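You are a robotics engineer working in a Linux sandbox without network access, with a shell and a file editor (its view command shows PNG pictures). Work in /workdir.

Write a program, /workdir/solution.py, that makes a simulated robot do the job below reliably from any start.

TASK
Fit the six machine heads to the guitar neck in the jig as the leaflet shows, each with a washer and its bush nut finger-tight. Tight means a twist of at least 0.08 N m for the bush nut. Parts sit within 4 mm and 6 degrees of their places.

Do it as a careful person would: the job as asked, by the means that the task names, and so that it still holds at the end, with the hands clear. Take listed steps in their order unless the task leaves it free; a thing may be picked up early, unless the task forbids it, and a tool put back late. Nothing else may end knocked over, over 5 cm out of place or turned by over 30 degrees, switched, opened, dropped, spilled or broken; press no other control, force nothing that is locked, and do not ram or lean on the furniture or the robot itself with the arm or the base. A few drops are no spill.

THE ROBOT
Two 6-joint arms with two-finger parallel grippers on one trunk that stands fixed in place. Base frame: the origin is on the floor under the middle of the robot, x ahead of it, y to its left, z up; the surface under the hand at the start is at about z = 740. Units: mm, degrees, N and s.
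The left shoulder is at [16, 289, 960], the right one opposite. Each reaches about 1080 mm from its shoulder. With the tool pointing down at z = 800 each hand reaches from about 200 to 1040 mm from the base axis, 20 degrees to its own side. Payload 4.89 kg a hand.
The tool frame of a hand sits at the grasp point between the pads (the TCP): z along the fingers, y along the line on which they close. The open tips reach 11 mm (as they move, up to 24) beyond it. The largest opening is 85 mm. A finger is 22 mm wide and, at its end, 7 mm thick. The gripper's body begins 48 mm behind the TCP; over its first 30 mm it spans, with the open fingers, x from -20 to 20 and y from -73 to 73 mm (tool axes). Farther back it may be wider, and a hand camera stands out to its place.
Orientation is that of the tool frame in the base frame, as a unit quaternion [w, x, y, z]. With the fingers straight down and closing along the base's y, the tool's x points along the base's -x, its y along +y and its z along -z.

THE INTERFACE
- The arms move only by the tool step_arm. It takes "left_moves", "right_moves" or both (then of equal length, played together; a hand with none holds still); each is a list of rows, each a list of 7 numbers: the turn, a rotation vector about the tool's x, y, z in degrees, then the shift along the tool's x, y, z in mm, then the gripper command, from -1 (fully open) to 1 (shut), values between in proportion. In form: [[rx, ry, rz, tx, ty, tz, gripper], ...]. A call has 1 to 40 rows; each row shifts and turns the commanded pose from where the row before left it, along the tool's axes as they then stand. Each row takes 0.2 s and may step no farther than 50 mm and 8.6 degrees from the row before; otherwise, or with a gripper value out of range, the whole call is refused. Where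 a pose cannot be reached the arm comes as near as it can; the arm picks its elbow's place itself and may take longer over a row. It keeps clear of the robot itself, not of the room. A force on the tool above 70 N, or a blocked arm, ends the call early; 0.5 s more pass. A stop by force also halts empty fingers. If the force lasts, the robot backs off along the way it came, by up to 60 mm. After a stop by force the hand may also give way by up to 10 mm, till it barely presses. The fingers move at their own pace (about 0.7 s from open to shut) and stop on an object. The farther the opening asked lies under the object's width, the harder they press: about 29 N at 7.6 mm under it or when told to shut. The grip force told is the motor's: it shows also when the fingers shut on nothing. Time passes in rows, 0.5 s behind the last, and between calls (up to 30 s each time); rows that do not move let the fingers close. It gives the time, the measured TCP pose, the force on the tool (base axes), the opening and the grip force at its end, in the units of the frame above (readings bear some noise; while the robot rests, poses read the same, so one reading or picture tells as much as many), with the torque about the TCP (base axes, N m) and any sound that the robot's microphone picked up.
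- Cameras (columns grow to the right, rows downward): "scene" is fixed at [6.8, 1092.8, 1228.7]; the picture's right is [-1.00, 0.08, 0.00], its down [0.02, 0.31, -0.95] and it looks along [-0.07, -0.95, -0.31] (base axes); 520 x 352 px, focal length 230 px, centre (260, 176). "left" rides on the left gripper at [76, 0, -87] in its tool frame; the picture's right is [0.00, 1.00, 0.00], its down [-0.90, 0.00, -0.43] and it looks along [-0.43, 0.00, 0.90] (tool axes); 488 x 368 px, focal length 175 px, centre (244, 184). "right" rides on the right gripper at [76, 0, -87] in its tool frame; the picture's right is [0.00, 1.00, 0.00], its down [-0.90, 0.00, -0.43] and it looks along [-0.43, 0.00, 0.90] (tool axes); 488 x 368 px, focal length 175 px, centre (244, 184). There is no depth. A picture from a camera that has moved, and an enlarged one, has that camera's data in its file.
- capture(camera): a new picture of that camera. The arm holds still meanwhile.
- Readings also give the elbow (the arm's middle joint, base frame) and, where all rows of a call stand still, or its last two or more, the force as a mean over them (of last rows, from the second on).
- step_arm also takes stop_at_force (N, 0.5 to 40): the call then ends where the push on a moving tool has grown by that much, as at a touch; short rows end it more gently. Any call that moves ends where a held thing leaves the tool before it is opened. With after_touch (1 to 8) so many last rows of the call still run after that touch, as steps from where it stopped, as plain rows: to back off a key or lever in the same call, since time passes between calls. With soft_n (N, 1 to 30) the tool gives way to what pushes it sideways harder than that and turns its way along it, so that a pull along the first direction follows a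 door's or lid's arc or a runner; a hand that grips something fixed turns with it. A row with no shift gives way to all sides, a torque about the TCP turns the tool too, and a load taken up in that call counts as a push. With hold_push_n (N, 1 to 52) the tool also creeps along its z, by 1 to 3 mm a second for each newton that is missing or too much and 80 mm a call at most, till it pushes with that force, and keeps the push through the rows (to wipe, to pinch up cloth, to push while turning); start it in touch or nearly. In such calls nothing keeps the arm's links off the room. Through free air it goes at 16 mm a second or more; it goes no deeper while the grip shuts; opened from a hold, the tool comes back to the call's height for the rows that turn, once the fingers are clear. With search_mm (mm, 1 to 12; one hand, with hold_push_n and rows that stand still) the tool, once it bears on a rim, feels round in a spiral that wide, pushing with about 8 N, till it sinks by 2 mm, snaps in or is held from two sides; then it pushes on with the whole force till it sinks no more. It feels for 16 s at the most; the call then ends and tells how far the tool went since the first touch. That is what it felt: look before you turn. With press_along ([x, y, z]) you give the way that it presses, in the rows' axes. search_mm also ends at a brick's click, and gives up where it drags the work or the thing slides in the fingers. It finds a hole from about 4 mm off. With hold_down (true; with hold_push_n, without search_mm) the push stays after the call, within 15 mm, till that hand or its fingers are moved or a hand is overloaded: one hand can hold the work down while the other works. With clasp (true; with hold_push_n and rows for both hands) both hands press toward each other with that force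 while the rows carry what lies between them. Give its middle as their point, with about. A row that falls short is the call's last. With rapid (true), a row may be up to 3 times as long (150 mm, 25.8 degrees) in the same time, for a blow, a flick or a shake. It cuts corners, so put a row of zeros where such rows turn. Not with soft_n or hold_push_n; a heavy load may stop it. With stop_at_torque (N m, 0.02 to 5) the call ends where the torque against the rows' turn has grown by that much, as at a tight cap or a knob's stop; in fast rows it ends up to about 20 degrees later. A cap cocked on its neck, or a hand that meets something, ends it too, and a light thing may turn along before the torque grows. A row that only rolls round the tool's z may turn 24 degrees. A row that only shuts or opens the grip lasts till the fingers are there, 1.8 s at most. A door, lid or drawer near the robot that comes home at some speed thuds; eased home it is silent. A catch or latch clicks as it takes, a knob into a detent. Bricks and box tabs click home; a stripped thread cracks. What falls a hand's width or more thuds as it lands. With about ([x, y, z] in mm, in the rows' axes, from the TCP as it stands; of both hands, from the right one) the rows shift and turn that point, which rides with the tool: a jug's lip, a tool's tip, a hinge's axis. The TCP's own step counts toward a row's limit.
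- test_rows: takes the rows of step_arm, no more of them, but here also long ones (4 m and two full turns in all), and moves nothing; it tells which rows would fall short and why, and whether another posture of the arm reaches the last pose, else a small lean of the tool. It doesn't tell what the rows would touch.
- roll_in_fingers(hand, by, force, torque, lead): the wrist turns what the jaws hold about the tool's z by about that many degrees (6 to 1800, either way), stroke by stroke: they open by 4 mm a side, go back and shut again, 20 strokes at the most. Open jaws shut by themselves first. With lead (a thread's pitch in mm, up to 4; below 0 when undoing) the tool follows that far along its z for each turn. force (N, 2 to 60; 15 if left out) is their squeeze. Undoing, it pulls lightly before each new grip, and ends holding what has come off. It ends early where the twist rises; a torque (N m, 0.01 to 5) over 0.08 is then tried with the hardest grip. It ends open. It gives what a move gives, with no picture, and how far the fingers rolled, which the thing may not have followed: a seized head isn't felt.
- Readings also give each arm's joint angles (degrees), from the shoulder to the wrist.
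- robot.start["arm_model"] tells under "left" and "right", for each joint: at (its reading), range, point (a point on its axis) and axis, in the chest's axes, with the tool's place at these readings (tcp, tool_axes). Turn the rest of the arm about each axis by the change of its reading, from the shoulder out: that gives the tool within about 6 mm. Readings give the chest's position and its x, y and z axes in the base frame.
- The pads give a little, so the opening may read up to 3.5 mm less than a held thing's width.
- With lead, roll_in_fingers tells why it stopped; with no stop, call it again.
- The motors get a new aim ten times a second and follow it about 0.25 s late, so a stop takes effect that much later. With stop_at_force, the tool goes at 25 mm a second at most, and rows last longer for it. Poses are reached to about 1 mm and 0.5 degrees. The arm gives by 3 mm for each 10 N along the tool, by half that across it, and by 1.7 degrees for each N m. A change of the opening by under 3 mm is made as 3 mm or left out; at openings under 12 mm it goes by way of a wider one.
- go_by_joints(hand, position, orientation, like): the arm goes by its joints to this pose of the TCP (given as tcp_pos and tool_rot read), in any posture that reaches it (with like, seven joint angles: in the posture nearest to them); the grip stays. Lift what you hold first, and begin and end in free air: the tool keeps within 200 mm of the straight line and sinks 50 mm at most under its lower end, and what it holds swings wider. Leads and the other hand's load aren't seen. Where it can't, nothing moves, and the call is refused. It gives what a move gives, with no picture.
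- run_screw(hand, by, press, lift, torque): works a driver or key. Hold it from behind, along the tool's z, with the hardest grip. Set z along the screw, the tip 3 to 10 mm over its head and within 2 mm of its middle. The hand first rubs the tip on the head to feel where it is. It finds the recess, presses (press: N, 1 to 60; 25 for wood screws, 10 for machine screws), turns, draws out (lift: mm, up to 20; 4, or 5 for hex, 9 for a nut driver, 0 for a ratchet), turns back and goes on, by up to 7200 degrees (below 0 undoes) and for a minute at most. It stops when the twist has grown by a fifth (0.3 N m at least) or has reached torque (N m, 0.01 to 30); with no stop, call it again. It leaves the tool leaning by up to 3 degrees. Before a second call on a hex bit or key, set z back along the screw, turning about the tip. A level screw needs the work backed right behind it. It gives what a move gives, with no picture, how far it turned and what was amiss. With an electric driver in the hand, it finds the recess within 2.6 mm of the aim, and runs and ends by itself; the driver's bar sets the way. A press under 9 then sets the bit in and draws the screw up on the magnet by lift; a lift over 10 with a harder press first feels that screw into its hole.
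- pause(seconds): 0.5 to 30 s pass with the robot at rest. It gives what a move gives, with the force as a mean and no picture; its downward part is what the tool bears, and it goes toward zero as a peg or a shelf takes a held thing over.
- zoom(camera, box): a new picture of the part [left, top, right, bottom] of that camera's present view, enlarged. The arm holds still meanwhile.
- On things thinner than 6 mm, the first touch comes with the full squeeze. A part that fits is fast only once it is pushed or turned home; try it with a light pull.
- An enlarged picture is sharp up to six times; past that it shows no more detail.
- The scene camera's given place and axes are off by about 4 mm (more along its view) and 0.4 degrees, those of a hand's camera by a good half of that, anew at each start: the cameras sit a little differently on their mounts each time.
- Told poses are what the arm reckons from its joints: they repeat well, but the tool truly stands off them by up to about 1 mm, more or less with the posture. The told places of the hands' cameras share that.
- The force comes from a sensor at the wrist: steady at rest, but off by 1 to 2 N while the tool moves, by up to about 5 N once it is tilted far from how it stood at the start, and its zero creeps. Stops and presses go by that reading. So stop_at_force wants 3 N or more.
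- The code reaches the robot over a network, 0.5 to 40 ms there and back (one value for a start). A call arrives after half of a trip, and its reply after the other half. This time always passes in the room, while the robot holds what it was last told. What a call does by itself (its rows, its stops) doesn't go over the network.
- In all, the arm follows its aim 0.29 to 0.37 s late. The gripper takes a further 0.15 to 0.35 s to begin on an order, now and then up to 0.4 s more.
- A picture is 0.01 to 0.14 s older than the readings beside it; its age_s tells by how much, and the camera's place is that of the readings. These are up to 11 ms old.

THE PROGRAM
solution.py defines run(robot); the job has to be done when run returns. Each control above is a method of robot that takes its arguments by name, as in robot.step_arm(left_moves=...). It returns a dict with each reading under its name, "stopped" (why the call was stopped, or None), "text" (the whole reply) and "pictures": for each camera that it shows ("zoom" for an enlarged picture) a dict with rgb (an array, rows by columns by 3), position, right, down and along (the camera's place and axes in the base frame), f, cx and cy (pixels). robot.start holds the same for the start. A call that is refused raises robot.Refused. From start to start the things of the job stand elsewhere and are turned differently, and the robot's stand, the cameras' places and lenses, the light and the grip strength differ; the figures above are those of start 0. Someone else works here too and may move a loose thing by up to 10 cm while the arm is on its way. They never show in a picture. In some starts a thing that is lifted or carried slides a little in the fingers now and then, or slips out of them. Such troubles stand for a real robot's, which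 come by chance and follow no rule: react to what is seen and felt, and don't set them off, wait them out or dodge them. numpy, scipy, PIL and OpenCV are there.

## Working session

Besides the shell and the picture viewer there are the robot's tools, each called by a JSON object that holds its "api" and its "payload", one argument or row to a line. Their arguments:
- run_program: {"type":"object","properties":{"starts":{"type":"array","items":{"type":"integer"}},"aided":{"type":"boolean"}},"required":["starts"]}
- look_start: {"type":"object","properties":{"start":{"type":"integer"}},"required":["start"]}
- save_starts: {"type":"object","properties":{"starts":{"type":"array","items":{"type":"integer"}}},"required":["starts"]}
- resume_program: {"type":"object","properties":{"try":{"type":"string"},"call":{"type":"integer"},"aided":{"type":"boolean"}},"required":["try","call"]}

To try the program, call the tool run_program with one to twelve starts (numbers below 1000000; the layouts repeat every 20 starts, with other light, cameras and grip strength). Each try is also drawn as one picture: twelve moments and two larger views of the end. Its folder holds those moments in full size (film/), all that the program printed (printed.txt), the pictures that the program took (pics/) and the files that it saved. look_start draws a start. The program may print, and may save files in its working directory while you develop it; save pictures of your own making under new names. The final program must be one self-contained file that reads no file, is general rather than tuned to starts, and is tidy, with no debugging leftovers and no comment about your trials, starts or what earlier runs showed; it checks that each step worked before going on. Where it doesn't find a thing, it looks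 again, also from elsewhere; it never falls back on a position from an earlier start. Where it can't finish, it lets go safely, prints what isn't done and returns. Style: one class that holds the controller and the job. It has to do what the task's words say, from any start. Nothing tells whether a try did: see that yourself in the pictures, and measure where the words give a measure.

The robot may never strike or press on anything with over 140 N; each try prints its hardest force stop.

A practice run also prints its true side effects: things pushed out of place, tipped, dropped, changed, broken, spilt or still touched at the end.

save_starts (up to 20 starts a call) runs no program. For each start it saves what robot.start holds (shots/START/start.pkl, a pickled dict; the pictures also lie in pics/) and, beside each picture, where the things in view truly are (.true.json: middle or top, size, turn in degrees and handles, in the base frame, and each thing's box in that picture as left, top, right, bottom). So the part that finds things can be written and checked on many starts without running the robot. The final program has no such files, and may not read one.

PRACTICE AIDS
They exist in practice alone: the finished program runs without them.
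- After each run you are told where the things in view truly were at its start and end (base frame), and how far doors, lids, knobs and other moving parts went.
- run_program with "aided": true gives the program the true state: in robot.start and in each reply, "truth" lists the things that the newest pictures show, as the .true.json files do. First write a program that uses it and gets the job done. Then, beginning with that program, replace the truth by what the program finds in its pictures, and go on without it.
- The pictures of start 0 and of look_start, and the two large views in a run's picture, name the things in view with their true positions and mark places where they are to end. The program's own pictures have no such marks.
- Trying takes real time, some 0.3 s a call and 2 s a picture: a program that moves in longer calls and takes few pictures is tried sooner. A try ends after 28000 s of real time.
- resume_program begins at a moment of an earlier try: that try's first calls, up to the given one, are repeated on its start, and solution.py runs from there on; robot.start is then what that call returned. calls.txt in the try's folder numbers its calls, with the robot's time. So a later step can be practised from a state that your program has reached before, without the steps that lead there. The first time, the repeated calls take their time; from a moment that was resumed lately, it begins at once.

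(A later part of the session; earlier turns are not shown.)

```bash
cd /workdir; cat src/n_class.py | sed -n 420,760p
```

```text
        NOTE("fingerboard", (seen - self.jig).round(1), np.abs(seen - neck).max(), met)
        if met < 0.6:
            raise Mishap("the fingerboard is not where it was expected")
        return seen

    def carried(self, pose, before):
        """Where a part is that has ridden with the hand since the tool stood at before."""
        tip, axes = self.tool()
        swing = axes @ before[1].T
        angles = Rotation.from_matrix(swing @ turn(*pose[3:])).as_euler("ZYX", degrees=True)
        return np.r_[tip + swing @ (pose[:3] - before[0]), angles]

    def pick_neck(self, neck):
        """Grips the neck at its balance point. Its pose."""
        self.arm.opening = 66.0
        self.travel(placed(neck, BALANCE) + [0, 0, 10], neck[3] + 90, self.clear + 10, rest=3)
        neck = self.see_fingerboard(neck)
        grasp = placed(neck, BALANCE) - [0, 0, 23]
        self.move((grasp + [0, 0, 25], neck[3] + 90), (grasp, neck[3] + 90), pace=12, rest=0)
        self.align(np.zeros(3), grasp)
        if not 42 < self.grip(0.0) < 52:
            raise Mishap("the neck was not gripped")
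        return neck

    def steer_neck(self, neck, rise):
        """Holds the neck over its place, rise above it, true to what the hand can do. Its pose."""
        for _ in range(6):
            lean = abs(BALANCE[1] * np.radians(neck[5]))
            miss = placed(self.jig, BALANCE + [0, 0, FACE + rise + lean]) - placed(neck, BALANCE)
            swing = wrap(self.jig[3] - neck[3])
            if np.abs(miss[:2]).max() < 0.65 and abs(miss[2]) < 2 and abs(swing) < 0.27:
                break
            before = self.tool()
            self.shift(miss.round(), round(swing * 2) / 2, pace=15, rest=4)
            neck = self.see_fingerboard(self.carried(neck, before))
        return neck

    def seat_neck(self, neck):
        """Lifts the neck and lowers it over the posts. True if it then lies in its place."""
        on_posts = np.linalg.norm(neck[:2] - self.jig[:2]) < 3 and neck[2] < self.jig[2] + FACE + 10
        neck = self.pick_neck(neck)
        before = self.tool()
        self.shift([0, 0, 12 if on_posts else 40], pace=6, rest=3)
        neck = self.see_fingerboard(self.carried(neck, before))
        if not on_posts:
            neck = self.steer_neck(neck, 36)
            before = self.tool()
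            self.shift([0, 0, -22], pace=3, rest=3)
            neck = self.see_fingerboard(self.carried(neck, before))
        self.steer_neck(neck, 13)
        self.press(24, 9)
        self.grip(66.0)
        self.shift([0, 0, 32], rest=3)
        neck = self.see_fingerboard(np.r_[placed(self.jig, (0, 0, FACE)), self.jig[3:]])
        heel = placed(neck, HEEL) - placed(self.jig, HEEL + [0, 0, FACE])
        return abs(neck[2] - self.jig[2] - FACE - 1) < 2 and abs(heel[2] - 0.5) < 2.5

    def fit_neck(self):
        for _ in range(4):
            neck = self.find_neck()
            ends = (placed(neck, BALANCE), placed(self.jig, BALANCE))
            self.use(min(self.left, self.right, key=lambda arm: max(self.distance(arm, end) for end in ends)))
            if self.attempt(self.seat_neck, neck):
                return
        raise RuntimeError("the neck is not seated")

    # Step 4: the washers. The left hand reaches all posts and the whole peg board.

    def post(self, index):
        return placed(self.jig, GRID[index] + [0, 0, HEAD_HEIGHT])

    def survey_posts(self):
        view = self.look_down(self.jig[:3] + [0, 0, HEAD_HEIGHT], self.clear + 15, 135)
        found = [post_top(view, self.post(index), 2) for index in range(6)]
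        NOTE("posts", [(top - self.post(i))[:2] for i, (top, _) in enumerate(found)], np.array([score for _, score in found]))
        if min(score for _, score in found) < 0.45:
            raise RuntimeError("a post does not stand through its hole")
        return [top for top, _ in found]

    def survey_rack(self):
        """The peg board's pose, and the picture that shows it."""
        for x, y in ((-135, -10), (-120, -150), (-120, 130)):
            spot = placed(self.jig, (x, y, RACK_HEIGHT - JIG_HEIGHT))
            view = self.look_down(spot, spot[2] + 120, 430)
            rack, score = rack_in(view, spot)
            NOTE("rack", rack - self.jig, score)
            if score > 0.5 and abs(rack[1] - spot[1]) < 80:
                return rack, view
        raise RuntimeError("the peg board was not found")

    def survey_rings(self, kind):
        """The tops of the washers or nuts on the pegs."""
        rack, view = self.survey_rack()
        middle = np.r_[rack[:2], self.bench + PEG_HEIGHT]
        found = [ring for score, ring in rings_in(view, kind, middle, (90, 140), 12)
                 if score > 0.65 and np.linalg.norm((placed(rack, PEGS) - ring)[:, :2], axis=1).min() < 5]
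        NOTE("survey", kind.name, len(found))
        return sorted(found, key=lambda ring: ring[1])

    def pick_ring(self, kind, ring):
        """Lifts a washer off its peg, or a nut that stands upright. Where its top is in the hand."""
        self.arm.opening = kind.width + 8
        self.travel(ring + [0, 0, 10], 0)
        view = self.look(ring, 70)
        ring, met = best_place(view, kind.outline, rings_in(view, kind, ring, (22, 22), 1)[0][1], (1, 1, 0), 0.3, kind.yaws)
        if met < 0.75:
            raise Mishap(f"the {kind.name} has been moved")
        grasp, yaw = ring[:3] - [0, 0, kind.bite], ring[3]
        if not self.move((grasp + [0, 0, 8], yaw), (grasp, yaw), pace=6, rest=0, stop_at_force=8):
            raise Mishap("the fingers met something")
        self.align(np.zeros(3), grasp)
        width = self.grip(kind.squeeze)
        point = self.in_hand(ring) * [1, 0, 1]
        self.astray = ring[:3]
        if abs(width - kind.width) > 1.2:
            raise Mishap(f"the {kind.name} was not gripped")
        self.shift([0, 0, 12], pace=4)
        return point

    def next_ring(self, kind, bare):
        """The top of the next washer or nut on the pegs, or None if a fallen one has to be fetched first."""
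        self.stock = self.stock or self.survey_rings(kind)
        if self.stock and (self.astray is None or len(self.stock) >= len(bare)):
            return self.stock.pop(0)
        return None

    def bring(self, kind, point, top):
        """Carries a washer or nut to just above a post's top. Where it then is in the hand."""
        above = top + [0, 0, kind.height + 3]
        self.travel(above - DOWN @ point, 0, pace=CARRY)
        view = self.look(self.in_base(point), 50)
        seen, score = best_place(view, kind.outline, self.in_base(point), (5, 0.5, 0), 0.3, [self.yaw()])
        NOTE("held", self.in_hand(seen) - point, score, self.reading("gripper_width"))
        if not self.holding():
            raise Mishap(f"the {kind.name} has slipped")
        if abs(self.in_hand(seen)[0] - point[0]) > 0.7:
            point = self.in_hand(seen) * [1, 0, 1]
        self.align(point, above)
        self.trim(point, above)
        return point

    def inspect(self, index):
        """From straight above: a post's top, and the offset of its washer or None if none lies there."""
        view = self.look_down(self.post(index), self.clear, 50)
        top, top_score = post_top(view, self.post(index), 2)
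        level = np.r_[top[:2], self.jig[2] + FACE + WASHER.height]
        washer, score = best_place(view, circle(7.5), level, (2.4, 2.4, 0), 0.3)
        NOTE("inspect", index, (washer[:3] - level)[:2], score)
        return top, washer[:3] - level if score > 0.6 else None

    def sweep(self, top):
        """With the fingertips round a post and down on the face, brushes its washer to the middle."""
        spot = np.r_[top[:2], self.jig[2] + FACE + 0.7]
        self.align(np.zeros(3), spot, within=0.8)
        self.trim(np.zeros(3), spot)
        self.shift([0, 0, round(self.jig[2] + FACE - 0.5 - self.tool()[0][2])])
        self.grip(13.0)
        self.grip(20.0)

    def centre_washer(self, index, within=0.65):
        """Sweeps a washer until a nut's sleeve will pass through it. The post's top."""
        for _ in range(4):
            top, offset = self.inspect(index)
            if offset is None:
                raise Mishap("no washer lies round the post")
            if np.linalg.norm(offset) < within:
                break
            across = np.degrees(np.arctan2(offset[1], offset[0])) + 90
            self.arm.opening = 20.0
            self.travel(np.r_[top[:2], self.jig[2] + FACE + 1], wrap(across, 180), pace=25, rest=0)
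            self.sweep(top)
            within = max(within, 0.65)
        return top

    def place_washer(self, bare, tops):
        """Puts a washer over one of the bare posts. That post, or None if no washer was taken."""
        ring = self.next_ring(WASHER, bare)
        index = bare[-1 if ring is None else 0]
        if ring is None:
            point = self.recover(WASHER, bare)
            if point is None:
                return None
            self.hook(point, tops[index])
        else:
            self.bring(WASHER, self.pick_ring(WASHER, ring), tops[index])
            self.shift([0, 0, self.jig[2] + FACE + 0.7 - self.tool()[0][2]], pace=3, stop_at_force=4)
            self.grip(20.0)
            self.sweep(tops[index])
        return index

    def fit_washers(self):
        """The posts at the headstock's end come last, as only they can take a washer that is held by its faces."""
        self.use(self.left)
        bare, tops = [2, 5, 1, 4, 0, 3], self.survey_posts()
        for _ in range(13):
            served = self.attempt(self.place_washer, bare, tops)
            for index in bare[:] if served is None else [served]:
                if self.inspect(index)[1] is not None:
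                    bare.remove(index)
                    self.astray = None
            if not bare:
                return
        raise RuntimeError(f"{len(bare)} washers are not on their posts")

    # Step 5: the bush nuts.

    def place_nut(self, index, bare):
        """Slides a nut down a post and lets it go at the start of the thread. True if one was taken."""
        top = self.centre_washer(index)
        ring = self.next_ring(NUT, bare)
        point = self.recover(NUT, bare) if ring is None else self.pick_ring(NUT, ring)
        if point is None:
            return False
        point = self.bring(NUT, point, top)
        self.press(17, 3)
        for _ in range(2):
            if self.in_base(point)[2] > top[2] + 5:
                self.step([STILL], hold_push_n=4, search_mm=2)
                NOTE("searched", self.in_base(point) - top)
        if self.in_base(point)[2] > top[2] + 5:
            raise Mishap("the nut does not go over its post")
        self.grip(17.0)
        return True

    def see_nut(self, index):
        """From beside a post: the place and yaw of its nut's top face, and how plainly it is seen."""
        if np.linalg.norm(self.tool()[0] - self.post(index)) > 15:
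            self.arm.opening = 20.0
            self.travel(self.post(index) + [0, 0, 3], 0)
        view = self.look(self.post(index) - [0, 0, 6], 50)
        top = post_top(view, self.post(index), 2)[0]
        nut, met = best_place(view, NUT.outline, top - [0, 0, 5], (0, 0, 4), 0.3, NUT.yaws)
        NOTE("nut", index, nut[2] - self.jig[2], met)
        return nut, met

    def roll(self, angle, opening, **options):
        """Sets the opening, then turns the hand about its own axis; a positive angle screws in."""
        self.arm.opening = opening
        turned = np.linspace(0, angle, int(np.ceil(abs(angle) / 23.5)) + 1).round(1)
        return self.step([STILL] + [[0, 0, part, 0, 0, 0] for part in np.diff(turned)], **options)

    def straddle(self, nut):
        """Puts the open fingers beside a nut's flats, with the wrist wound back. The stroke that this leaves."""
        spot = np.r_[nut[:2], self.jig[2] + FACE + 2.7]
        heading = self.heading(spot)
        wound = WRIST - (heading + WRIST - nut[3]) % 60
        self.arm.opening = 17.0
        self.move((spot, self.yaw()), pace=15, rest=0)
        self.roll(wrap(self.yaw() - heading) - wound, 17.0)
        self.align(np.zeros(3), spot)
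        self.trim(np.zeros(3), spot)
        return (wound + WRIST) // 60 * 60

    def run_down(self, angle, stroke):
        """Spins the nut in by about that angle. False if it stuck before."""
        spot = self.tool()[0]; LOG = []
        while angle > 0:
            self.align(np.zeros(3), spot, within=0.9)
            part = min(stroke, np.ceil(angle / 60) * 60)
            if not self.roll(part, 8.0, stop_at_torque=0.1):
                NOTE("stuck", angle, self.yaw(), self.reading("torque"))
                self.grip(17.0)
                return False
            angle -= part; LOG.append(self.tool()[0][2] - spot[2])
            self.roll(-part if angle > 0 else min(0, stroke - part - 170), 17.0); LOG.append(self.tool()[0][2] - spot[2])
        NOTE("strokes", spot[2] - self.jig[2], np.round(LOG, 1), self.tool()[0] - spot)
        return True

    def tighten(self):
        """True if the nut took the twist."""
        self.reply = self.robot.roll_in_fingers(hand=self.arm.name, by=720, force=15, torque=TWIST, lead=PITCH)
        self.arm.opening = 18.0
        return "torque asked" in (self.reply["stopped"] or "")

    def screw(self, index):
        """Screws a nut down onto its washer. True once it is there and tight."""
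        stuck = tight = swept = False
        for _ in range(8):
            nut, met = self.see_nut(index)
            if met < 0.35:
                raise Mishap("no nut is seen on the post")
            rise = nut[2] - self.jig[2] - SEATED
            if tight and rise < 0.8:
                return True
            if (stuck or tight) and rise >= 0.8:
                self.straddle(nut)
                self.roll(120, 17.0)
                self.roll(-120, 0.0)
                self.grip(17.0)
            if (stuck or tight) and rise >= 0.8 or rise > THREAD + 0.3 and not swept:
                self.centre_washer(index, within=0.0)
                stuck, tight, swept = False, False, True
                continue
            stroke = self.straddle(nut)
            stuck = not self.run_down(rise / PITCH * 360 - 150, stroke)
            tight = not stuck and self.tighten()
        return False

    def fit_nuts(self):
        bare, self.stock, self.astray = list(range(6)), [], None
        for _ in range(13):
            started = self.attempt(self.place_nut, bare[0], bare)
            for index in bare[:1] if started else bare[:]:
                if not started and self.see_nut(index)[1] < 0.55:
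                    continue
                if any(self.attempt(self.screw, index) for _ in range(3)):
                    bare.remove(index)
                    self.astray = None
                elif self.see_nut(index)[1] > 0.55:
                    raise RuntimeError("a bush nut does not screw home")
            if not bare:
                return
        raise RuntimeError(f"{len(bare)} bush nuts are not on their posts")

    # A washer or nut that has slipped from the fingers.

    def sight(self, kind, spot, rise, half):
        """The washers or nuts round spot, seen from three sides, each with its score."""
        views = []
        for offset in ((0, -65, 0), (0, 65, 0), (-75, 0, 0)):
            self.hover(spot + offset, self.clear + rise, 0, 0)
            views.append(self.look(spot, 2.8 * half[1]))
        return sightings(views, LIKENESS[kind.name], spot, half, 0.3 * half[0], 0.25 + half[0] / 250)

    def find_stray(self, kind, spots, bare):
        """A map of the ground, and the middle of a part that is on no peg or post; None if there is none."""
        self.arm.opening = OPENING
        rack = self.survey_rack()[0]
        homes = np.vstack([placed(rack, PEGS), placed(self.jig, np.delete(GRID, bare, axis=0))])
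        ground = ground_map(self.jig, rack, homes[len(PEGS):])

        def at_home(point):
            return np.linalg.norm(homes[:, :2] - point[:2], axis=1).min() < 4

        def likely(seen, least):
            """A faint sighting counts only in the open, where no other edges can have made it."""
            return [point for score, point in seen if not at_home(point) and score > (least if lookup(
                ground, ground.height, point[:2] + circle(3.5)[:, :2]).max() < point[2] - self.bench else 0.55)]

        for spot in spots:
            seen = self.sight(kind, np.r_[spot[:2], self.bench + 20], 30, (80, 110))
```

```bash
cd /workdir; cat src/n_class.py | sed -n 760,1060p
```

```text
            seen = self.sight(kind, np.r_[spot[:2], self.bench + 20], 30, (80, 110))
            rings = [point for score, point in seen if score > 0.6 and at_home(point)]
            NOTE("sighted", [(round(float(score), 2), (point - self.jig[:3]).round(1)) for score, point in seen if not at_home(point)][:4])
            for point in likely(seen, 0.4)[:3]:
                close = self.sight(kind, point, 0, (20, 20))
                NOTE("close", [(round(float(score), 2), (point - self.jig[:3]).round(1)) for score, point in close][:3])
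                for stray in likely(close, 0.43):
                    self.astray = stray
                    return ground_map(self.jig, rack, [*rings, *homes[len(PEGS):]]), stray
        return None

    def lower(self, place, yaw, opening, depth):
        """Lowers the fingertips toward place, and up to depth beyond it. True if they touched something."""
        self.arm.opening = opening
        self.travel(place + [0, 0, 14], self.heading(place) + wrap(yaw - self.heading(place), 180), rest=0)
        self.align(np.zeros(3), place + [0, 0, 14])
        return self.press(14 + depth, 4)

    def drag(self, top, by, offset, yaw, force, slack=4):
        """Presses the shut fingertips on a thing's top and draws it along."""
        if not self.lower(top + offset, yaw, 0.0, slack) or self.tool()[0][2] > top[2] + slack:
            NOTE("touch", self.tool()[0] - top - offset)
            raise Mishap("the fingers did not land at the height expected")
        self.step([STILL], hold_push_n=force)
        self.shift(by, pace=5, hold_push_n=force)
        self.shift([0, 0, 8], pace=4)

    def widen_gap(self, ground, stray):
        """Draws the peg board back if the fingers have no room by a part between it and the jig. True if it did."""
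        (x, _), (across, along) = within(self.jig, stray), within(ground.rack, stray)
        gap = across - RACK_HALF[0] - x - JIG_EDGE
        if x > -JIG_EDGE + 12 or across < RACK_HALF[0] - 2 or abs(along) > RACK_HALF[1] + 10 or gap > 30:
            return False
        spot = placed(ground.rack, (0, np.clip(along - wrap(along, 42), -84, 84), 0))
        self.drag(spot, (gap - 38) * way(self.jig[3]), np.zeros(3), ground.rack[3] + 90, 10)
        return True

    def see_flat(self, guess, reach):
        """From straight above: the middle of a flat washer's top, or None."""
        view = self.look_down(guess, self.clear, 40 + 3 * reach)
        washer, met = best_place(view, WASHER.outline, guess, (reach, reach, 0), 0.4)
        NOTE("flat", washer[:3] - self.jig[:3], washer[:3] - guess, met)
        if met < 0.55:
            return None
        self.astray = washer[:3]
        return washer[:3]

    def slide(self, level, washer, by, offset, yaw):
        """Draws a flat washer along. The middle of its top, or None if it is no longer seen on that level."""
        NOTE("slide", by, offset, yaw)
        self.drag(washer, by, offset, yaw, 10 if level else 18)
        return self.see_flat(washer + 0.85 * by, 4 + 0.2 * np.linalg.norm(by))

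    def slide_out(self, ground, level, washer, edge, yaw):
        """Draws a washer along its level until it juts 5 mm over an edge that faces yaw. The middle of its top."""
        for _ in range(20):
            beyond, aside = within(np.r_[edge, yaw], washer)
            short = 5 - WASHER.radii[1] - beyond
            if short > 20 or abs(aside) > (4 if level else 10):
                washer = self.slide(level, washer, *next_slide(ground, level, washer, (edge - 16 * way(yaw))[None]))
            elif short > 0.7:
                by = (short - 2 if short > 6 else short + 0.5) * way(yaw) - (aside if level else 0) * way(yaw + 90)
                washer = self.slide(level, washer, by, np.zeros(3), yaw)
            else:
                return washer
            if washer is None:
                break
        raise Mishap("the washer could not be slid to an edge")

    def slide_off(self, ground, level, washer):
        """Draws a washer over the edge of its level."""
        for _ in range(5):
            washer = self.slide(level, washer, *next_slide(ground, level, washer, landings(ground, level)))
            if washer is None or lookup(ground, ground.floor, washer) < level:
                return

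    def clear_board(self, ground, washer):
        """One hand holds the loose peg board down by its far end, while the other draws a washer off it."""
        holder, other = (self.right, self.left) if within(ground.rack, washer)[1] > 0 else (self.left, self.right)
        self.use(holder)
        spot, outward = placed(ground.rack, (0, 118 * holder.side, 0)), ground.rack[3] + 90 * holder.side
        corner, axes = np.array([11.0, 0, 0]), turn(outward, 32) @ turn(180) @ DOWN
        self.arm.opening = 0.0
        self.travel(spot + [0, 0, 60], outward + 180, rest=0)
        self.poise(corner, spot + [0, 0, 30], axes)
        self.align(corner, spot + [0, 0, 30])
        if not self.press(35, 4):
            raise Mishap("the peg board was not felt")
        self.step([STILL] * 5, hold_push_n=25, hold_down=True, press_along=list(-axes[2]))
        NOTE("holding", self.in_base(corner) - spot, self.reading("ft_force"))
        self.arm = other
        try:
            self.slide_off(ground, RACK_HEIGHT, washer)
        finally:
            self.use(holder)
            self.straighten()
            self.use(self.left)

    def feel_edge(self, place, yaw):
        """Where the shut fingers meet an edge that faces yaw near place."""
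        self.arm.opening = 0.0
        self.travel(place + 19 * way(yaw) - [0, 0, 4], wrap(yaw, 180))
        if self.shift(-16 * way(yaw), pace=0.7, stop_at_force=3):
            raise Mishap("the edge was not felt")
        self.step([STILL] * 2)
        edge = place + (within(np.r_[place, yaw], self.tool()[0])[0] - 11) * way(yaw)
        self.shift(4 * way(yaw))
        return edge

    def front_spot(self, ground, near):
        """The nearest free place along the bench's front edge that the lying hand reaches."""
        self.travel(np.r_[near[:2], self.clear], 0)
        for y in sorted(range(50, 251, 25), key=lambda y: abs(y - near[1])):
            spot = placed(self.jig, (FRONT, y - self.jig[1], -JIG_HEIGHT))
            if under_fingers(ground, spot + [16, 0, 0], 0, margin=8) > 0:
                continue
            rows = self.rows_through([(spot + [-30, 0, 60], DOWN)] + [
                (spot + [-30, aside, rise], lying(AT_FRONT)) for aside, rise in ((0, 60), (15, 0), (-15, 0))])
            reply = self.robot.test_rows(**{self.arm.name + "_moves": [[*map(float, row), 0.7] for row in rows]})
            if "short" not in reply["text"]:
                return spot
        raise RuntimeError("the bench's edge is out of reach")

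    def take_by_faces(self, ground, level, washer):
        """Slides a washer part way over the headstock's end or the bench's edge and takes it there. Its place in the hand."""
        if level:
            spot, yaw, wrist, point = placed(self.jig, (0, NOSE, FACE)), self.jig[3] + 90, AT_NOSE, np.array([0, 0, 3.8])
        else:
            spot, yaw, wrist, point = self.front_spot(ground, washer), self.jig[3] + 180, AT_FRONT, np.array([-15.0, 0, -2.5])
        edge = self.feel_edge(spot, yaw)
        NOTE("edge", edge - self.jig[:3])
        washer = self.slide_out(ground, level, washer, edge, yaw)
        goal, axes = washer - 0.8 * way(wrist) + [0, 0, 1.3], lying(wrist)
        self.arm.opening = 13.0
        self.travel(goal + 25 * way(yaw) + [0, 0, 60], 0, rest=0)
        self.poise(point, goal + 12 * way(yaw) + [0, 0, 50], axes)
        self.poise(point, goal + 12 * way(yaw), axes)
        self.align(point, goal + 12 * way(yaw))
        if self.poise(point, goal, axes, pace=2, stop_at_force=4):
            self.align(point, goal)
        NOTE("faces", self.in_base(point) - goal, self.reading("ft_force"))
        point = self.in_hand(goal) * [1, 0, 1]
        self.grip(0.0)
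        self.astray = washer
        NOTE("pinched", self.reading("gripper_width"), self.reading("gripper_force"), self.reading("ft_force"))
        self.shift([0, 0, 8], pace=2)
        NOTE("lifted", self.reading("gripper_width"), self.reading("gripper_force"))
        if not self.holding():
            raise Mishap("the washer was not gripped")
        return point

    def hook(self, point, top):
        """Hangs a washer that is held by its faces over a post at the headstock's end, and presses it flat."""
        axes = lying(AT_NOSE, 65)
        self.shift([0, 0, top[2] + 40 - self.in_base(point)[2]], pace=CARRY)
        if self.tool()[1][1, 2] > 0:
            self.straighten()
        self.poise(point, top + [0, 0, 40], axes)
        self.poise(point, top + [0, 0, 4], axes, pace=8)
        for offset in [np.zeros(3), *(1.6 * way(yaw) for yaw in (90, 270, 0, 180, 45, 135, 225, 315)), np.zeros(3)]:
            self.shift([0, 0, top[2] + 4 - self.in_base(point)[2]])
            self.align(point, top + offset + [0, 0, 4])
            self.press(8.5, 5, pace=1)
            NOTE("hook", self.in_base(point) - top, self.reading("ft_force"))
            if self.in_base(point)[2] < top[2] - 2.7:
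                break
        self.astray = top
        self.grip(6.0)
        away = self.tool()[0] - self.in_base(point) - 5 * axes[:, 2]
        self.shift(away * [1, 1, 0] * 10 / np.linalg.norm(away) + [0, 0, 1], pace=3)
        self.straighten()
        self.press_flat(top)

    def press_flat(self, top):
        """Pushes down a washer that may hang aslant on a post."""
        self.arm.opening = 9.5
        self.travel(top + [0, 0, 3], 0)
        self.align(np.zeros(3), top + [0, 0, 3])
        self.press(18, 6)

    def shift_stray(self, place, yaw, spot, swing=0.0):
        """Grips a part however it lies, and sets it down at spot, turned by swing."""
        if self.lower(place, yaw, 18.0, 0):
            self.shift([0, 0, 1])
        NOTE("stray reached", self.tool()[0] - place)
        if self.grip(0.0) < 0.5:
            raise Mishap("the fingers closed on nothing")
        NOTE("stray gripped", self.reading("gripper_width"))
        self.shift([0, 0, 12], pace=4)
        self.travel(spot + [0, 0, 14], self.yaw() + swing, pace=CARRY, rest=0)
        self.press(18, 3)
        self.grip(self.reading("gripper_width") + 6)
        self.astray = spot

    def roll_over(self, nut):
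        """Takes a nut by its head with a corner of the leaning pads, and sets it down turned by most of a right angle."""
        corner = np.array([-11.0, 0, 0])
        spot = nut[:3] + [0.5, 0, 0]
        self.arm.opening = 20.0
        self.travel(spot + [0, 0, 40], 0, rest=0)
        self.poise(corner, spot + [0, 0, 25], turn(0, 62) @ DOWN)
        self.poise(corner, spot + [0, 0, 4], turn(0, 62) @ DOWN)
        self.align(corner, spot + [0, 0, 4])
        self.press(7, 3, pace=0.7)
        self.shift([0, 0, 1])
        width = self.grip(0.0)
        NOTE("roll", self.in_base(corner) - spot, width)
        self.poise(corner, spot + [0, 0, 25], turn(0, 62) @ DOWN)
        self.poise(corner, spot + [0, 0, 14], turn(0, -15) @ DOWN)
        self.press(16, 3)
        NOTE("rolled", self.in_base(corner) - spot, self.reading("gripper_width"))
        self.grip(width + 6)
        self.straighten()

    def take_nut(self, spot):
        """Stands up a nut that lies on the open bench, and takes it. Where its top is in the hand."""
        for _ in range(10):
            self.arm.opening = OPENING
            view = self.look_down(spot, spot[2] + 30, 110, ahead=40)
            flat = from_above(view, spot + [0, 0, 5], (35, 35), 0.4)
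            likeness = nut_likeness(flat.rgb, 0.4)
            if likeness.max() < 0.4:
                raise Mishap("the nut was lost from sight")
            guess = spot + np.r_[np.array(np.unravel_index(likeness.argmax(), likeness.shape)) * 0.4 - 35, 0]
            fits = {rest: best_place(view, outline, guess, (4, 4, 0), 0.4, yaws) for rest, (outline, yaws) in RESTS.items()}
            rest = max(fits, key=lambda rest: fits[rest][1])
            nut = fits[rest][0]
            NOTE("rest", rest, nut - self.jig, [round(fit[1], 2) for fit in fits.values()])
            self.astray = nut[:3]
            if rest == "upright":
                return self.pick_ring(NUT, nut[:3] + [0, 0, NUT.height])
            swing = -wrap(nut[3], 360 if rest == "on its side" else 60)
            if abs(swing) < 12 and np.linalg.norm(nut[:3] - spot) < 25:
                self.roll_over(nut)
            else:
                self.shift_stray(nut[:3] + [0, 0, 1], nut[3], spot, swing)
        raise Mishap("the nut does not stand up")

    def recover(self, kind, bare):
        """Looks for a fallen part and takes it up. Where it is in the hand, or None if it was not taken."""
        everywhere = placed(self.jig, [(x, y, 0) for y in (0, -180, 180) for x in (-125, -15, 80)])
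        for _ in range(7):
            last = everywhere[0] if self.astray is None else self.astray
            found = self.find_stray(kind, [last, *sorted(everywhere, key=lambda spot: np.linalg.norm(spot - last))], bare)
            if found is None and not self.stock:
                raise RuntimeError(f"no loose {kind.name} was found")
            if found is None:
                self.astray = None
                return None
            ground, stray = found
            level = level_under(ground, stray)
            NOTE("STRAY", kind.name, stray - self.jig[:3], level)
            if self.widen_gap(ground, stray):
                continue
            for index in bare:
                if np.linalg.norm((stray - self.post(index))[:2]) < 3:
                    return self.press_flat(self.post(index))
            top = np.r_[stray[:2], self.bench + level + WASHER.height]
            top = self.see_flat(top, 3) if kind is WASHER and stray[2] < top[2] + 2 else None
            grasp = free_grasp(ground, level, stray)
            if top is not None and level in (0, JIG_HEIGHT + FACE):
                return self.take_by_faces(ground, level, top)
            if top is not None and level == RACK_HEIGHT:
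                self.clear_board(ground, top)
            elif top is not None:
                self.slide_off(ground, level, top)
            elif grasp is None:
                self.drag(stray, *way_out(ground, level, stray, max(kind.height, 4)), 4, slack=9)
            else:
                spot = placed(self.jig, (-115, max(within(self.jig, ground.rack)[1] + 170, 170), -JIG_HEIGHT))
                self.shift_stray(*grasp, spot + (grasp[0] - stray) * [1, 1, 0])
                if kind is NUT:
                    return self.take_nut(spot)
                self.shift(14 * self.tool()[1][:, 1], pace=3)
        raise Mishap(f"the fallen {kind.name} could not be taken up")

    # The whole job.

    def work(self):
        steps = [("finding the jig", self.set_up), ("the machine heads", self.fit_heads), ("the neck", self.fit_neck),
                 ("the washers", self.fit_washers), ("the bush nuts", self.fit_nuts)]
        try:
            while steps:
                steps[0][1]()
                self.save(steps[0][1].__name__)
                steps.pop(0)
            print("All six machine heads are fitted and their bush nuts are tight.")
        except (RuntimeError, Mishap, self.robot.Refused) as trouble:
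            print(f"Stopped: {trouble}. Not done: {', '.join(name for name, _ in steps)}.")
            self.let_go()
        self.park()
```

```bash
cd /workdir; cat src/e_strays.py src/f_ground.py; cat src/c_rings.py
```

```text
# Washers and nuts that have fallen, and may lie or lean anyhow.

def from_above(view, middle, half, step):
    """The view as a camera at the same place would see it that looked straight down."""
    rgb, cells = plan(view, view.rgb, middle, half, step)
    return SimpleNamespace(rgb=rgb, place=view.place, axes=np.array([[0.0, 1, 0], [1, 0, 0], [0, 0, -1]]),
                           f=(view.place[2] - middle[2]) / step, centre=(view.place - cells[0, 0])[[1, 0]] / step)


def washer_likeness(rgb, step):
    """For each cell, how well two concentric ellipses of a washer's size follow the edges round it."""
    field = edge_field(rgb)
    size, best = int(10 / step), 0
    around = np.exp(2j * np.pi * np.arange(40) / 40)
    shapes = [(scale, 1.0, 0) for scale in (0.93, 1.0, 1.07, 1.14)]
    shapes += [(1.0, ratio, way) for ratio in (0.86, 0.72, 0.58, 0.44, 0.3) for way in range(0, 180, 15)]
    for scale, ratio, way in shapes:
        spin = np.exp(1j * np.radians(way))
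        out = (ratio * around.real + 1j * around.imag) * spin
        kernel = np.zeros((2 * size + 1, 2 * size + 1), complex)
        for radius in WASHER.radii:
            at = (around.real + 1j * ratio * around.imag) * spin * radius * scale / step + size * (1 + 1j)
            np.add.at(kernel, (at.real.round().astype(int), at.imag.round().astype(int)), (out / abs(out)) ** 2 / 80)
        score = sum(cv2.filter2D(part(field).astype(np.float32), -1, part(kernel)) for part in (np.real, np.imag))
        best = np.maximum(best, score - 0.15 * (1 - ratio))
    return best


def brass(rgb):
    red, green, blue = np.moveaxis(rgb + 8, -1, 0)
    return np.log(green / blue) - 2 * np.maximum(np.log(red / green), 0.05)


def nut_likeness(rgb, step):
    """For each cell, how much of a nut-sized patch round it is brass."""
    mask = np.clip(np.nan_to_num(brass(rgb)) / 0.15, 0, 1).astype(np.float32)
    return 1.5 * cv2.GaussianBlur(mask, (0, 0), 3.5 / step)


def sightings(views, likeness, middle, half, depth, step):
    """Points round middle on which the views agree, each with its score; the likeliest first."""
    views = [from_above(view, middle, half, step) for view in views]
    maps = [likeness(view.rgb, step).astype(np.float32) for view in views]
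    found = []
    for view, image in zip(views, maps):
        peaks = np.argwhere((image == ndimage.maximum_filter(image, int(8 / step))) & (image > 0.4))
        for ray in rays(view, peaks[:, ::-1]):
            line = view.place + np.outer((middle[2] + np.arange(-depth, depth, 0.25) - view.place[2]) / ray[2], ray)
            scores = np.nan_to_num([sample(*pair, line) for pair in zip(views, maps)]).mean(0)
            found.append((scores.max(), line[scores.argmax()]))
    found.sort(key=lambda pair: -pair[0])
    return [pair for i, pair in enumerate(found) if all(np.linalg.norm((pair[1] - other)[:2]) > 6 for _, other in found[:i])]


# A nut's three ways of resting, from the ground under its head; on its side, the sleeve points along -x.
RESTS = {
    "upright": (NUT.outline + [0, 0, 0, 0, NUT.height, NUT.height], NUT.yaws),
    "upside down": (np.vstack([hexagon(5.5, (4.4, 4.4)), circle(4.0, (9.5, 9.5), 24), circle(3.1, (9.5, 9.5), 24)]), NUT.yaws),
    "on its side": (np.vstack([rectangle((2.2, 3.2), (11, 11)), rectangle((2.2, 6.35), (5.5, 5.5))[16:],
                               rectangle((2.55, 4.0), (5.5, 5.5), (-4.75, 0))[16:],
                               rectangle((2.55, 4.0), (8.5, 8.5), (-4.75, 0))[8:16]]), range(0, 360, 6))}
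LIKENESS = {WASHER.name: washer_likeness, NUT.name: nut_likeness}


# The ground that a fallen part may lie on. Levels are heights above the bench.
FRONT = -195.0              # the bench's front edge, from the jig
JIG_EDGE = 64.5
NOSE = 75.0                 # the headstock's pointed end
RACK_HALF = (30.0, 125.0)   # the peg board
RACK_HEIGHT = 8.0
PEGS = np.array([[x, y, 0.0] for x in (-17.0, 17.0) for y in range(-105, 106, 42)])


def within(pose, points):
    """The x and y of points in a part's frame."""
    return np.moveaxis((points[..., :2] - pose[:2]) @ turn(pose[3])[:2, :2], -1, 0)


def rack_in(view, middle):
    """The peg board's pose, on its top, and how well it matches."""
    def pattern(x, y):
        edge = np.maximum(np.abs(x) - RACK_HALF[0], np.abs(y) - RACK_HALF[1])
        return np.where(edge < 8, edge < 0, np.nan)

    blue = blueness(cv2.GaussianBlur(view.rgb, (0, 0), 0.6))
    flat, cells = plan(view, np.clip(blue, 0, 0.2), middle, (150, 280), 2.0)
    score, rack = best_matches(flat, cells, pattern, (100, 140), range(-30, 31, 3))[0]
    return fit(view, blue, rectangle(RACK_HALF, (0, 0), count=24), rack, (6, 4, 2), FLAT)[0], score


def ground_map(jig, rack, rings):
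    """The top of whatever stands on the bench, in cells of a millimetre; rings are washers and nuts in place."""
    cells = np.moveaxis(np.mgrid[-230:150, -350:320], 0, -1) + jig[:2].round()
    (x, y), (across, along) = within(jig, cells), within(rack, cells)
    neck = np.abs(x) < np.interp(y, (-350, -78, -58, 63, NOSE), (25, 22, 39, 39, 0))
    floor = np.select([neck & (y < -85), neck, (np.abs(x) < JIG_EDGE) & (y < 88),
                       (np.abs(across) < RACK_HALF[0]) & (np.abs(along) < RACK_HALF[1]), x > FRONT],
                      [JIG_HEIGHT + FACE + BOARD, JIG_HEIGHT + FACE, JIG_HEIGHT, RACK_HEIGHT, 0.0], -BENCH)
    beside_key = np.abs(wrap(y + KEY[1] * np.sign(x), 43))
    height = floor + 9.5 * (~neck & (np.abs(y) < 64) & (np.abs(x) < 63) & (beside_key < np.where(np.abs(x) > 48, 9, 3)))
    discs = [(at, 3.2) for at in placed(jig, GRID)] + [(at, 7.2) for at in rings]
    for at, radius in discs + [(placed(rack, at), 5.5 if at[0] < 0 else 2.5) for at in PEGS]:
        height = np.where(np.linalg.norm(cells - at[:2], axis=-1) < radius, floor + 13, height)
    return SimpleNamespace(cells=cells, floor=floor, height=height, bench=jig[2] - JIG_HEIGHT, jig=jig, rack=rack)


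def lookup(ground, layer, points):
    index = np.clip(np.round(points[..., :2] - ground.cells[0, 0]).astype(int), 0, np.array(layer.shape) - 1)
    return layer[index[..., 0], index[..., 1]]


def level_under(ground, part):
    """The level that a part rests on."""
    near = lookup(ground, ground.floor, part[:2] + circle(3.0)[:, :2])
    return max(near[near < part[2] - ground.bench + 2.5], default=near.min())


def under_fingers(ground, places, yaw, opening=0.0, margin=0.8):
    """The highest ground under and between the fingertips at these places."""
    half = np.array([11, opening / 2 + 7]) + margin
    points = half * np.stack(np.meshgrid(*[np.linspace(-1, 1, 11)] * 2), -1).reshape(-1, 2)
    return lookup(ground, ground.height, places[..., None, :2] + points @ turn(yaw)[:2, :2].T).max(-1)


def way(yaw):
    return turn(yaw)[:, 0]


def holds(ground, level):
    """The offsets and yaws at which the shut fingertips can bear on a small part."""
    square = (ground.rack if level == RACK_HEIGHT else ground.jig)[3]
    return [(turn(yaw) @ [x, y, 0], yaw) for yaw in (square, square + 90) for x in range(-9, 10, 3) for y in range(-6, 7, 2)]


def landings(ground, level):
    """The places on lower ground where a washer that is slid off a level can come to lie flat."""
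    return ground.cells[(ndimage.distance_transform_edt(ground.height >= 0) > 14)
                        & (ndimage.distance_transform_edt(ground.height < level) > 9.5)]


def next_slide(ground, level, start, goals):
    """A straight slide that takes a part toward the nearest goal: its shift, and the fingers' offset and yaw."""
    lowest = min(level, lookup(ground, ground.height, goals).min())
    room, inside, on, off = (ndimage.distance_transform_edt(cells) for cells in (
        ground.height <= level, ground.height >= max(0, lowest), ground.height >= level, ground.height < level))
    toll = 2 + (np.maximum(0, 12.5 - room) ** 2 + np.maximum(0, 14 - inside) ** 2) / 3
    toll = np.where((room > 0) & (inside > 2), toll, 1e4)[::2, ::2]
    togo = np.full(toll.shape, 1e4)
    togo[tuple(((goals[:, :2] - ground.cells[0, 0]) // 2).astype(int).T)] = 0
    for _ in range(400):
        beside = np.minimum(cv2.erode(togo, np.uint8([[0, 1, 0], [1, 1, 1], [0, 1, 0]])) + toll,
                            cv2.erode(togo, np.ones((3, 3), np.uint8)) + 1.4 * toll)
        togo = np.minimum(togo, beside)
    togo = np.where((on > 3) | (off > 8), np.kron(togo, np.ones((2, 2))), 1e4)
    lengths, options = np.arange(80 if level == 0 else 45), []
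    for yaw in (ground.rack if level == RACK_HEIGHT else ground.jig)[3] + np.arange(0, 360, 15):
        path = start + np.outer(lengths, way(yaw))
        free = lookup(ground, room, path) > min(8.0, lookup(ground, room, start) - 0.5)
        free &= lookup(ground, inside, path) > min(10.0, lookup(ground, inside, start) - 0.5)
        path = path[np.logical_and.accumulate(free)]
        for offset, finger_yaw in holds(ground, level) if len(path) > 4 else []:
            good = np.all([under_fingers(ground, path + offset, finger_yaw, 0, margin) == level for margin in (1.3, -3)], axis=0)
            costs = np.where(np.logical_and.accumulate(good), lookup(ground, togo, path) + 0.2 * lengths[:len(path)], np.inf)
            end = 4 + costs[4:].argmin()
            options.append((costs[end] + np.linalg.norm(offset), path[end] - start, offset, finger_yaw))
    return best_stroke([option for option in options if option[0] < 1e4])


def best_stroke(options):
    if not options:
        raise RuntimeError("a fallen part lies where the fingers cannot get at it")
    return min(options, key=lambda option: option[0])[1:]


def free_grasp(ground, level, part):
    """A place and yaw at which the open fingertips get round a part and well below its middle, or None."""
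    middle = part[2] - ground.bench
    for margin, depth in ((3.0, 7), (1.8, 7), (1.8, 3), (0.6, 3)):
        low = max(middle - depth, level + 1)
        for offset in (0, 3, -3, 6, -6, 8, -8):
            yaws = [yaw for yaw in range(0, 180, 10) if under_fingers(ground, part + offset * way(yaw), yaw, 18.0, margin) < low]
            if yaws:
                yaw = min(yaws, key=lambda yaw: sum(abs(wrap(yaw - other, 180)) for other in yaws))
                return part + offset * way(yaw) + [0, 0, low - middle], yaw
    return None


def way_out(ground, level, part, height):
    """A stroke that rakes a part of that height toward open ground: its shift, and the fingers' offset and yaw."""
    room = ndimage.distance_transform_edt(ground.height <= level)
    paths = [part + np.outer(np.arange(15), way(ground.jig[3] + yaw)) for yaw in range(0, 360, 15)]
    return best_stroke([(np.linalg.norm(offset) / 4 - lookup(ground, room, path).mean(), path[-1] - part, offset, yaw)
                        for path in paths for offset, yaw in holds(ground, level)
                        if under_fingers(ground, path + offset, yaw).max() < level + height])


def lying(yaw, lean=75):
    """The axes of a hand that lies nearly level, with its wrist toward yaw and its camera on the robot's side."""
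    return turn(yaw, lean) @ turn(-90 * np.sign(yaw)) @ DOWN


# The ways that such a hand's wrist points at the headstock's end and at the bench's edge: the forearm then stays high.
AT_NOSE, AT_FRONT = 75.0, -105.0


def best_place(view, outline, guess, half, step, yaws=(0.0,)):
    """The level pose near guess at which an outline best follows the picture's edges, and how well."""
    field = edge_field(view.rgb, max(1.0, 0.6 * step * view.f / np.linalg.norm(guess[:3] - view.place)))
    field = np.dstack([field.real, field.imag]).astype(np.float32)

    def search(place, yaw, half, step):
        points = outline[:, [0, 1, 5]] @ turn(yaw).T
        along = np.column_stack([-outline[:, 3], outline[:, 2], np.zeros(len(outline))]) @ turn(yaw).T
        run = project(view, place + points + 0.1 * along) - project(view, place + points)
        angle = 2 * np.arctan2(run[:, 0], run[:, 1])
        wanted = -np.column_stack([np.cos(angle), np.sin(angle)])
        steps = [np.arange(-int(h / step + 0.01), int(h / step + 0.01) + 1) * step for h in half]
        places = place + np.stack(np.meshgrid(*steps), -1).reshape(-1, 3)
        score = (np.nan_to_num(sample(view, field, places[:, None] + points)) * wanted).sum(-1).mean(-1)
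        return np.r_[places[score.argmax()], yaw, 0, 0], score.max()

    rough = [search(guess[:3], yaw, half, step)[0] for yaw in yaws]
    return max((search(pose[:3], pose[3], np.minimum(half, step), step / 4) for pose in rough), key=lambda fit: fit[1])


POST = np.vstack([circle(2.0, count=32), circle(3.0, (-1.0, -1.0), 32)])


def post_top(view, guess, reach):
    """The middle of a post's top near guess, and how round it looks."""
    top, met = best_place(view, POST, guess, (reach, reach, 0), 0.2)
    return top[:3], met


def hexagon(half, heights):
    """Flats face along y."""
    side = rectangle((half, half * np.tan(np.pi / 6)), heights)[:8]
    return np.vstack([np.column_stack([side[:, :2] @ spin, side[:, 2:4] @ spin, side[:, 4:]])
                      for spin in (turn(angle)[:2, :2] for angle in range(30, 360, 60))])


# The small parts, from the middle of their top faces. bite is how far the fingertips go below those.
WASHER = SimpleNamespace(name="washer", radii=(4.35, 7.5), width=15.0, height=1.2, bite=4.2, squeeze=12.0, yaws=[0],
                         outline=np.vstack([circle(7.5, (-0.6, 0)), circle(4.35, (-0.6, 0), hollow=True)]))
NUT = SimpleNamespace(name="bush nut", radii=(3.1, 5.8), width=11.0, height=9.5, bite=4.2, squeeze=3.0,
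                      yaws=range(-30, 30, 3), outline=np.vstack([hexagon(5.5, (0, 0)), circle(3.1, count=24, hollow=True)]))
PEG_HEIGHT = 17.3           # the top of a washer or nut on its peg, above the bench
FACE = 24.8                 # the seated headstock's face, above the jig
SEATED = 30.4               # a tight nut's top, above the jig
THREAD = 4.5                # its way down from the start of the thread
PITCH = 0.75
TWIST = 0.15                # N m, well over the 0.08 that counts as tight


def rings_in(view, kind, middle, half, count):
    """The places, level with middle, that look most like a bright washer or nut, each with its score."""
    def pattern(x, y):
        radius = np.hypot(x, y)
        return np.where(radius < 10.5, (radius > kind.radii[0]) & (radius < kind.radii[1]), np.nan)

    flat, cells = plan(view, np.log(view.rgb[..., 0] + 20), middle, half, 0.6)
    return [(score, pose[:3]) for score, pose in best_matches(flat, cells, pattern, (11, 11), [0], count, 12)]
```

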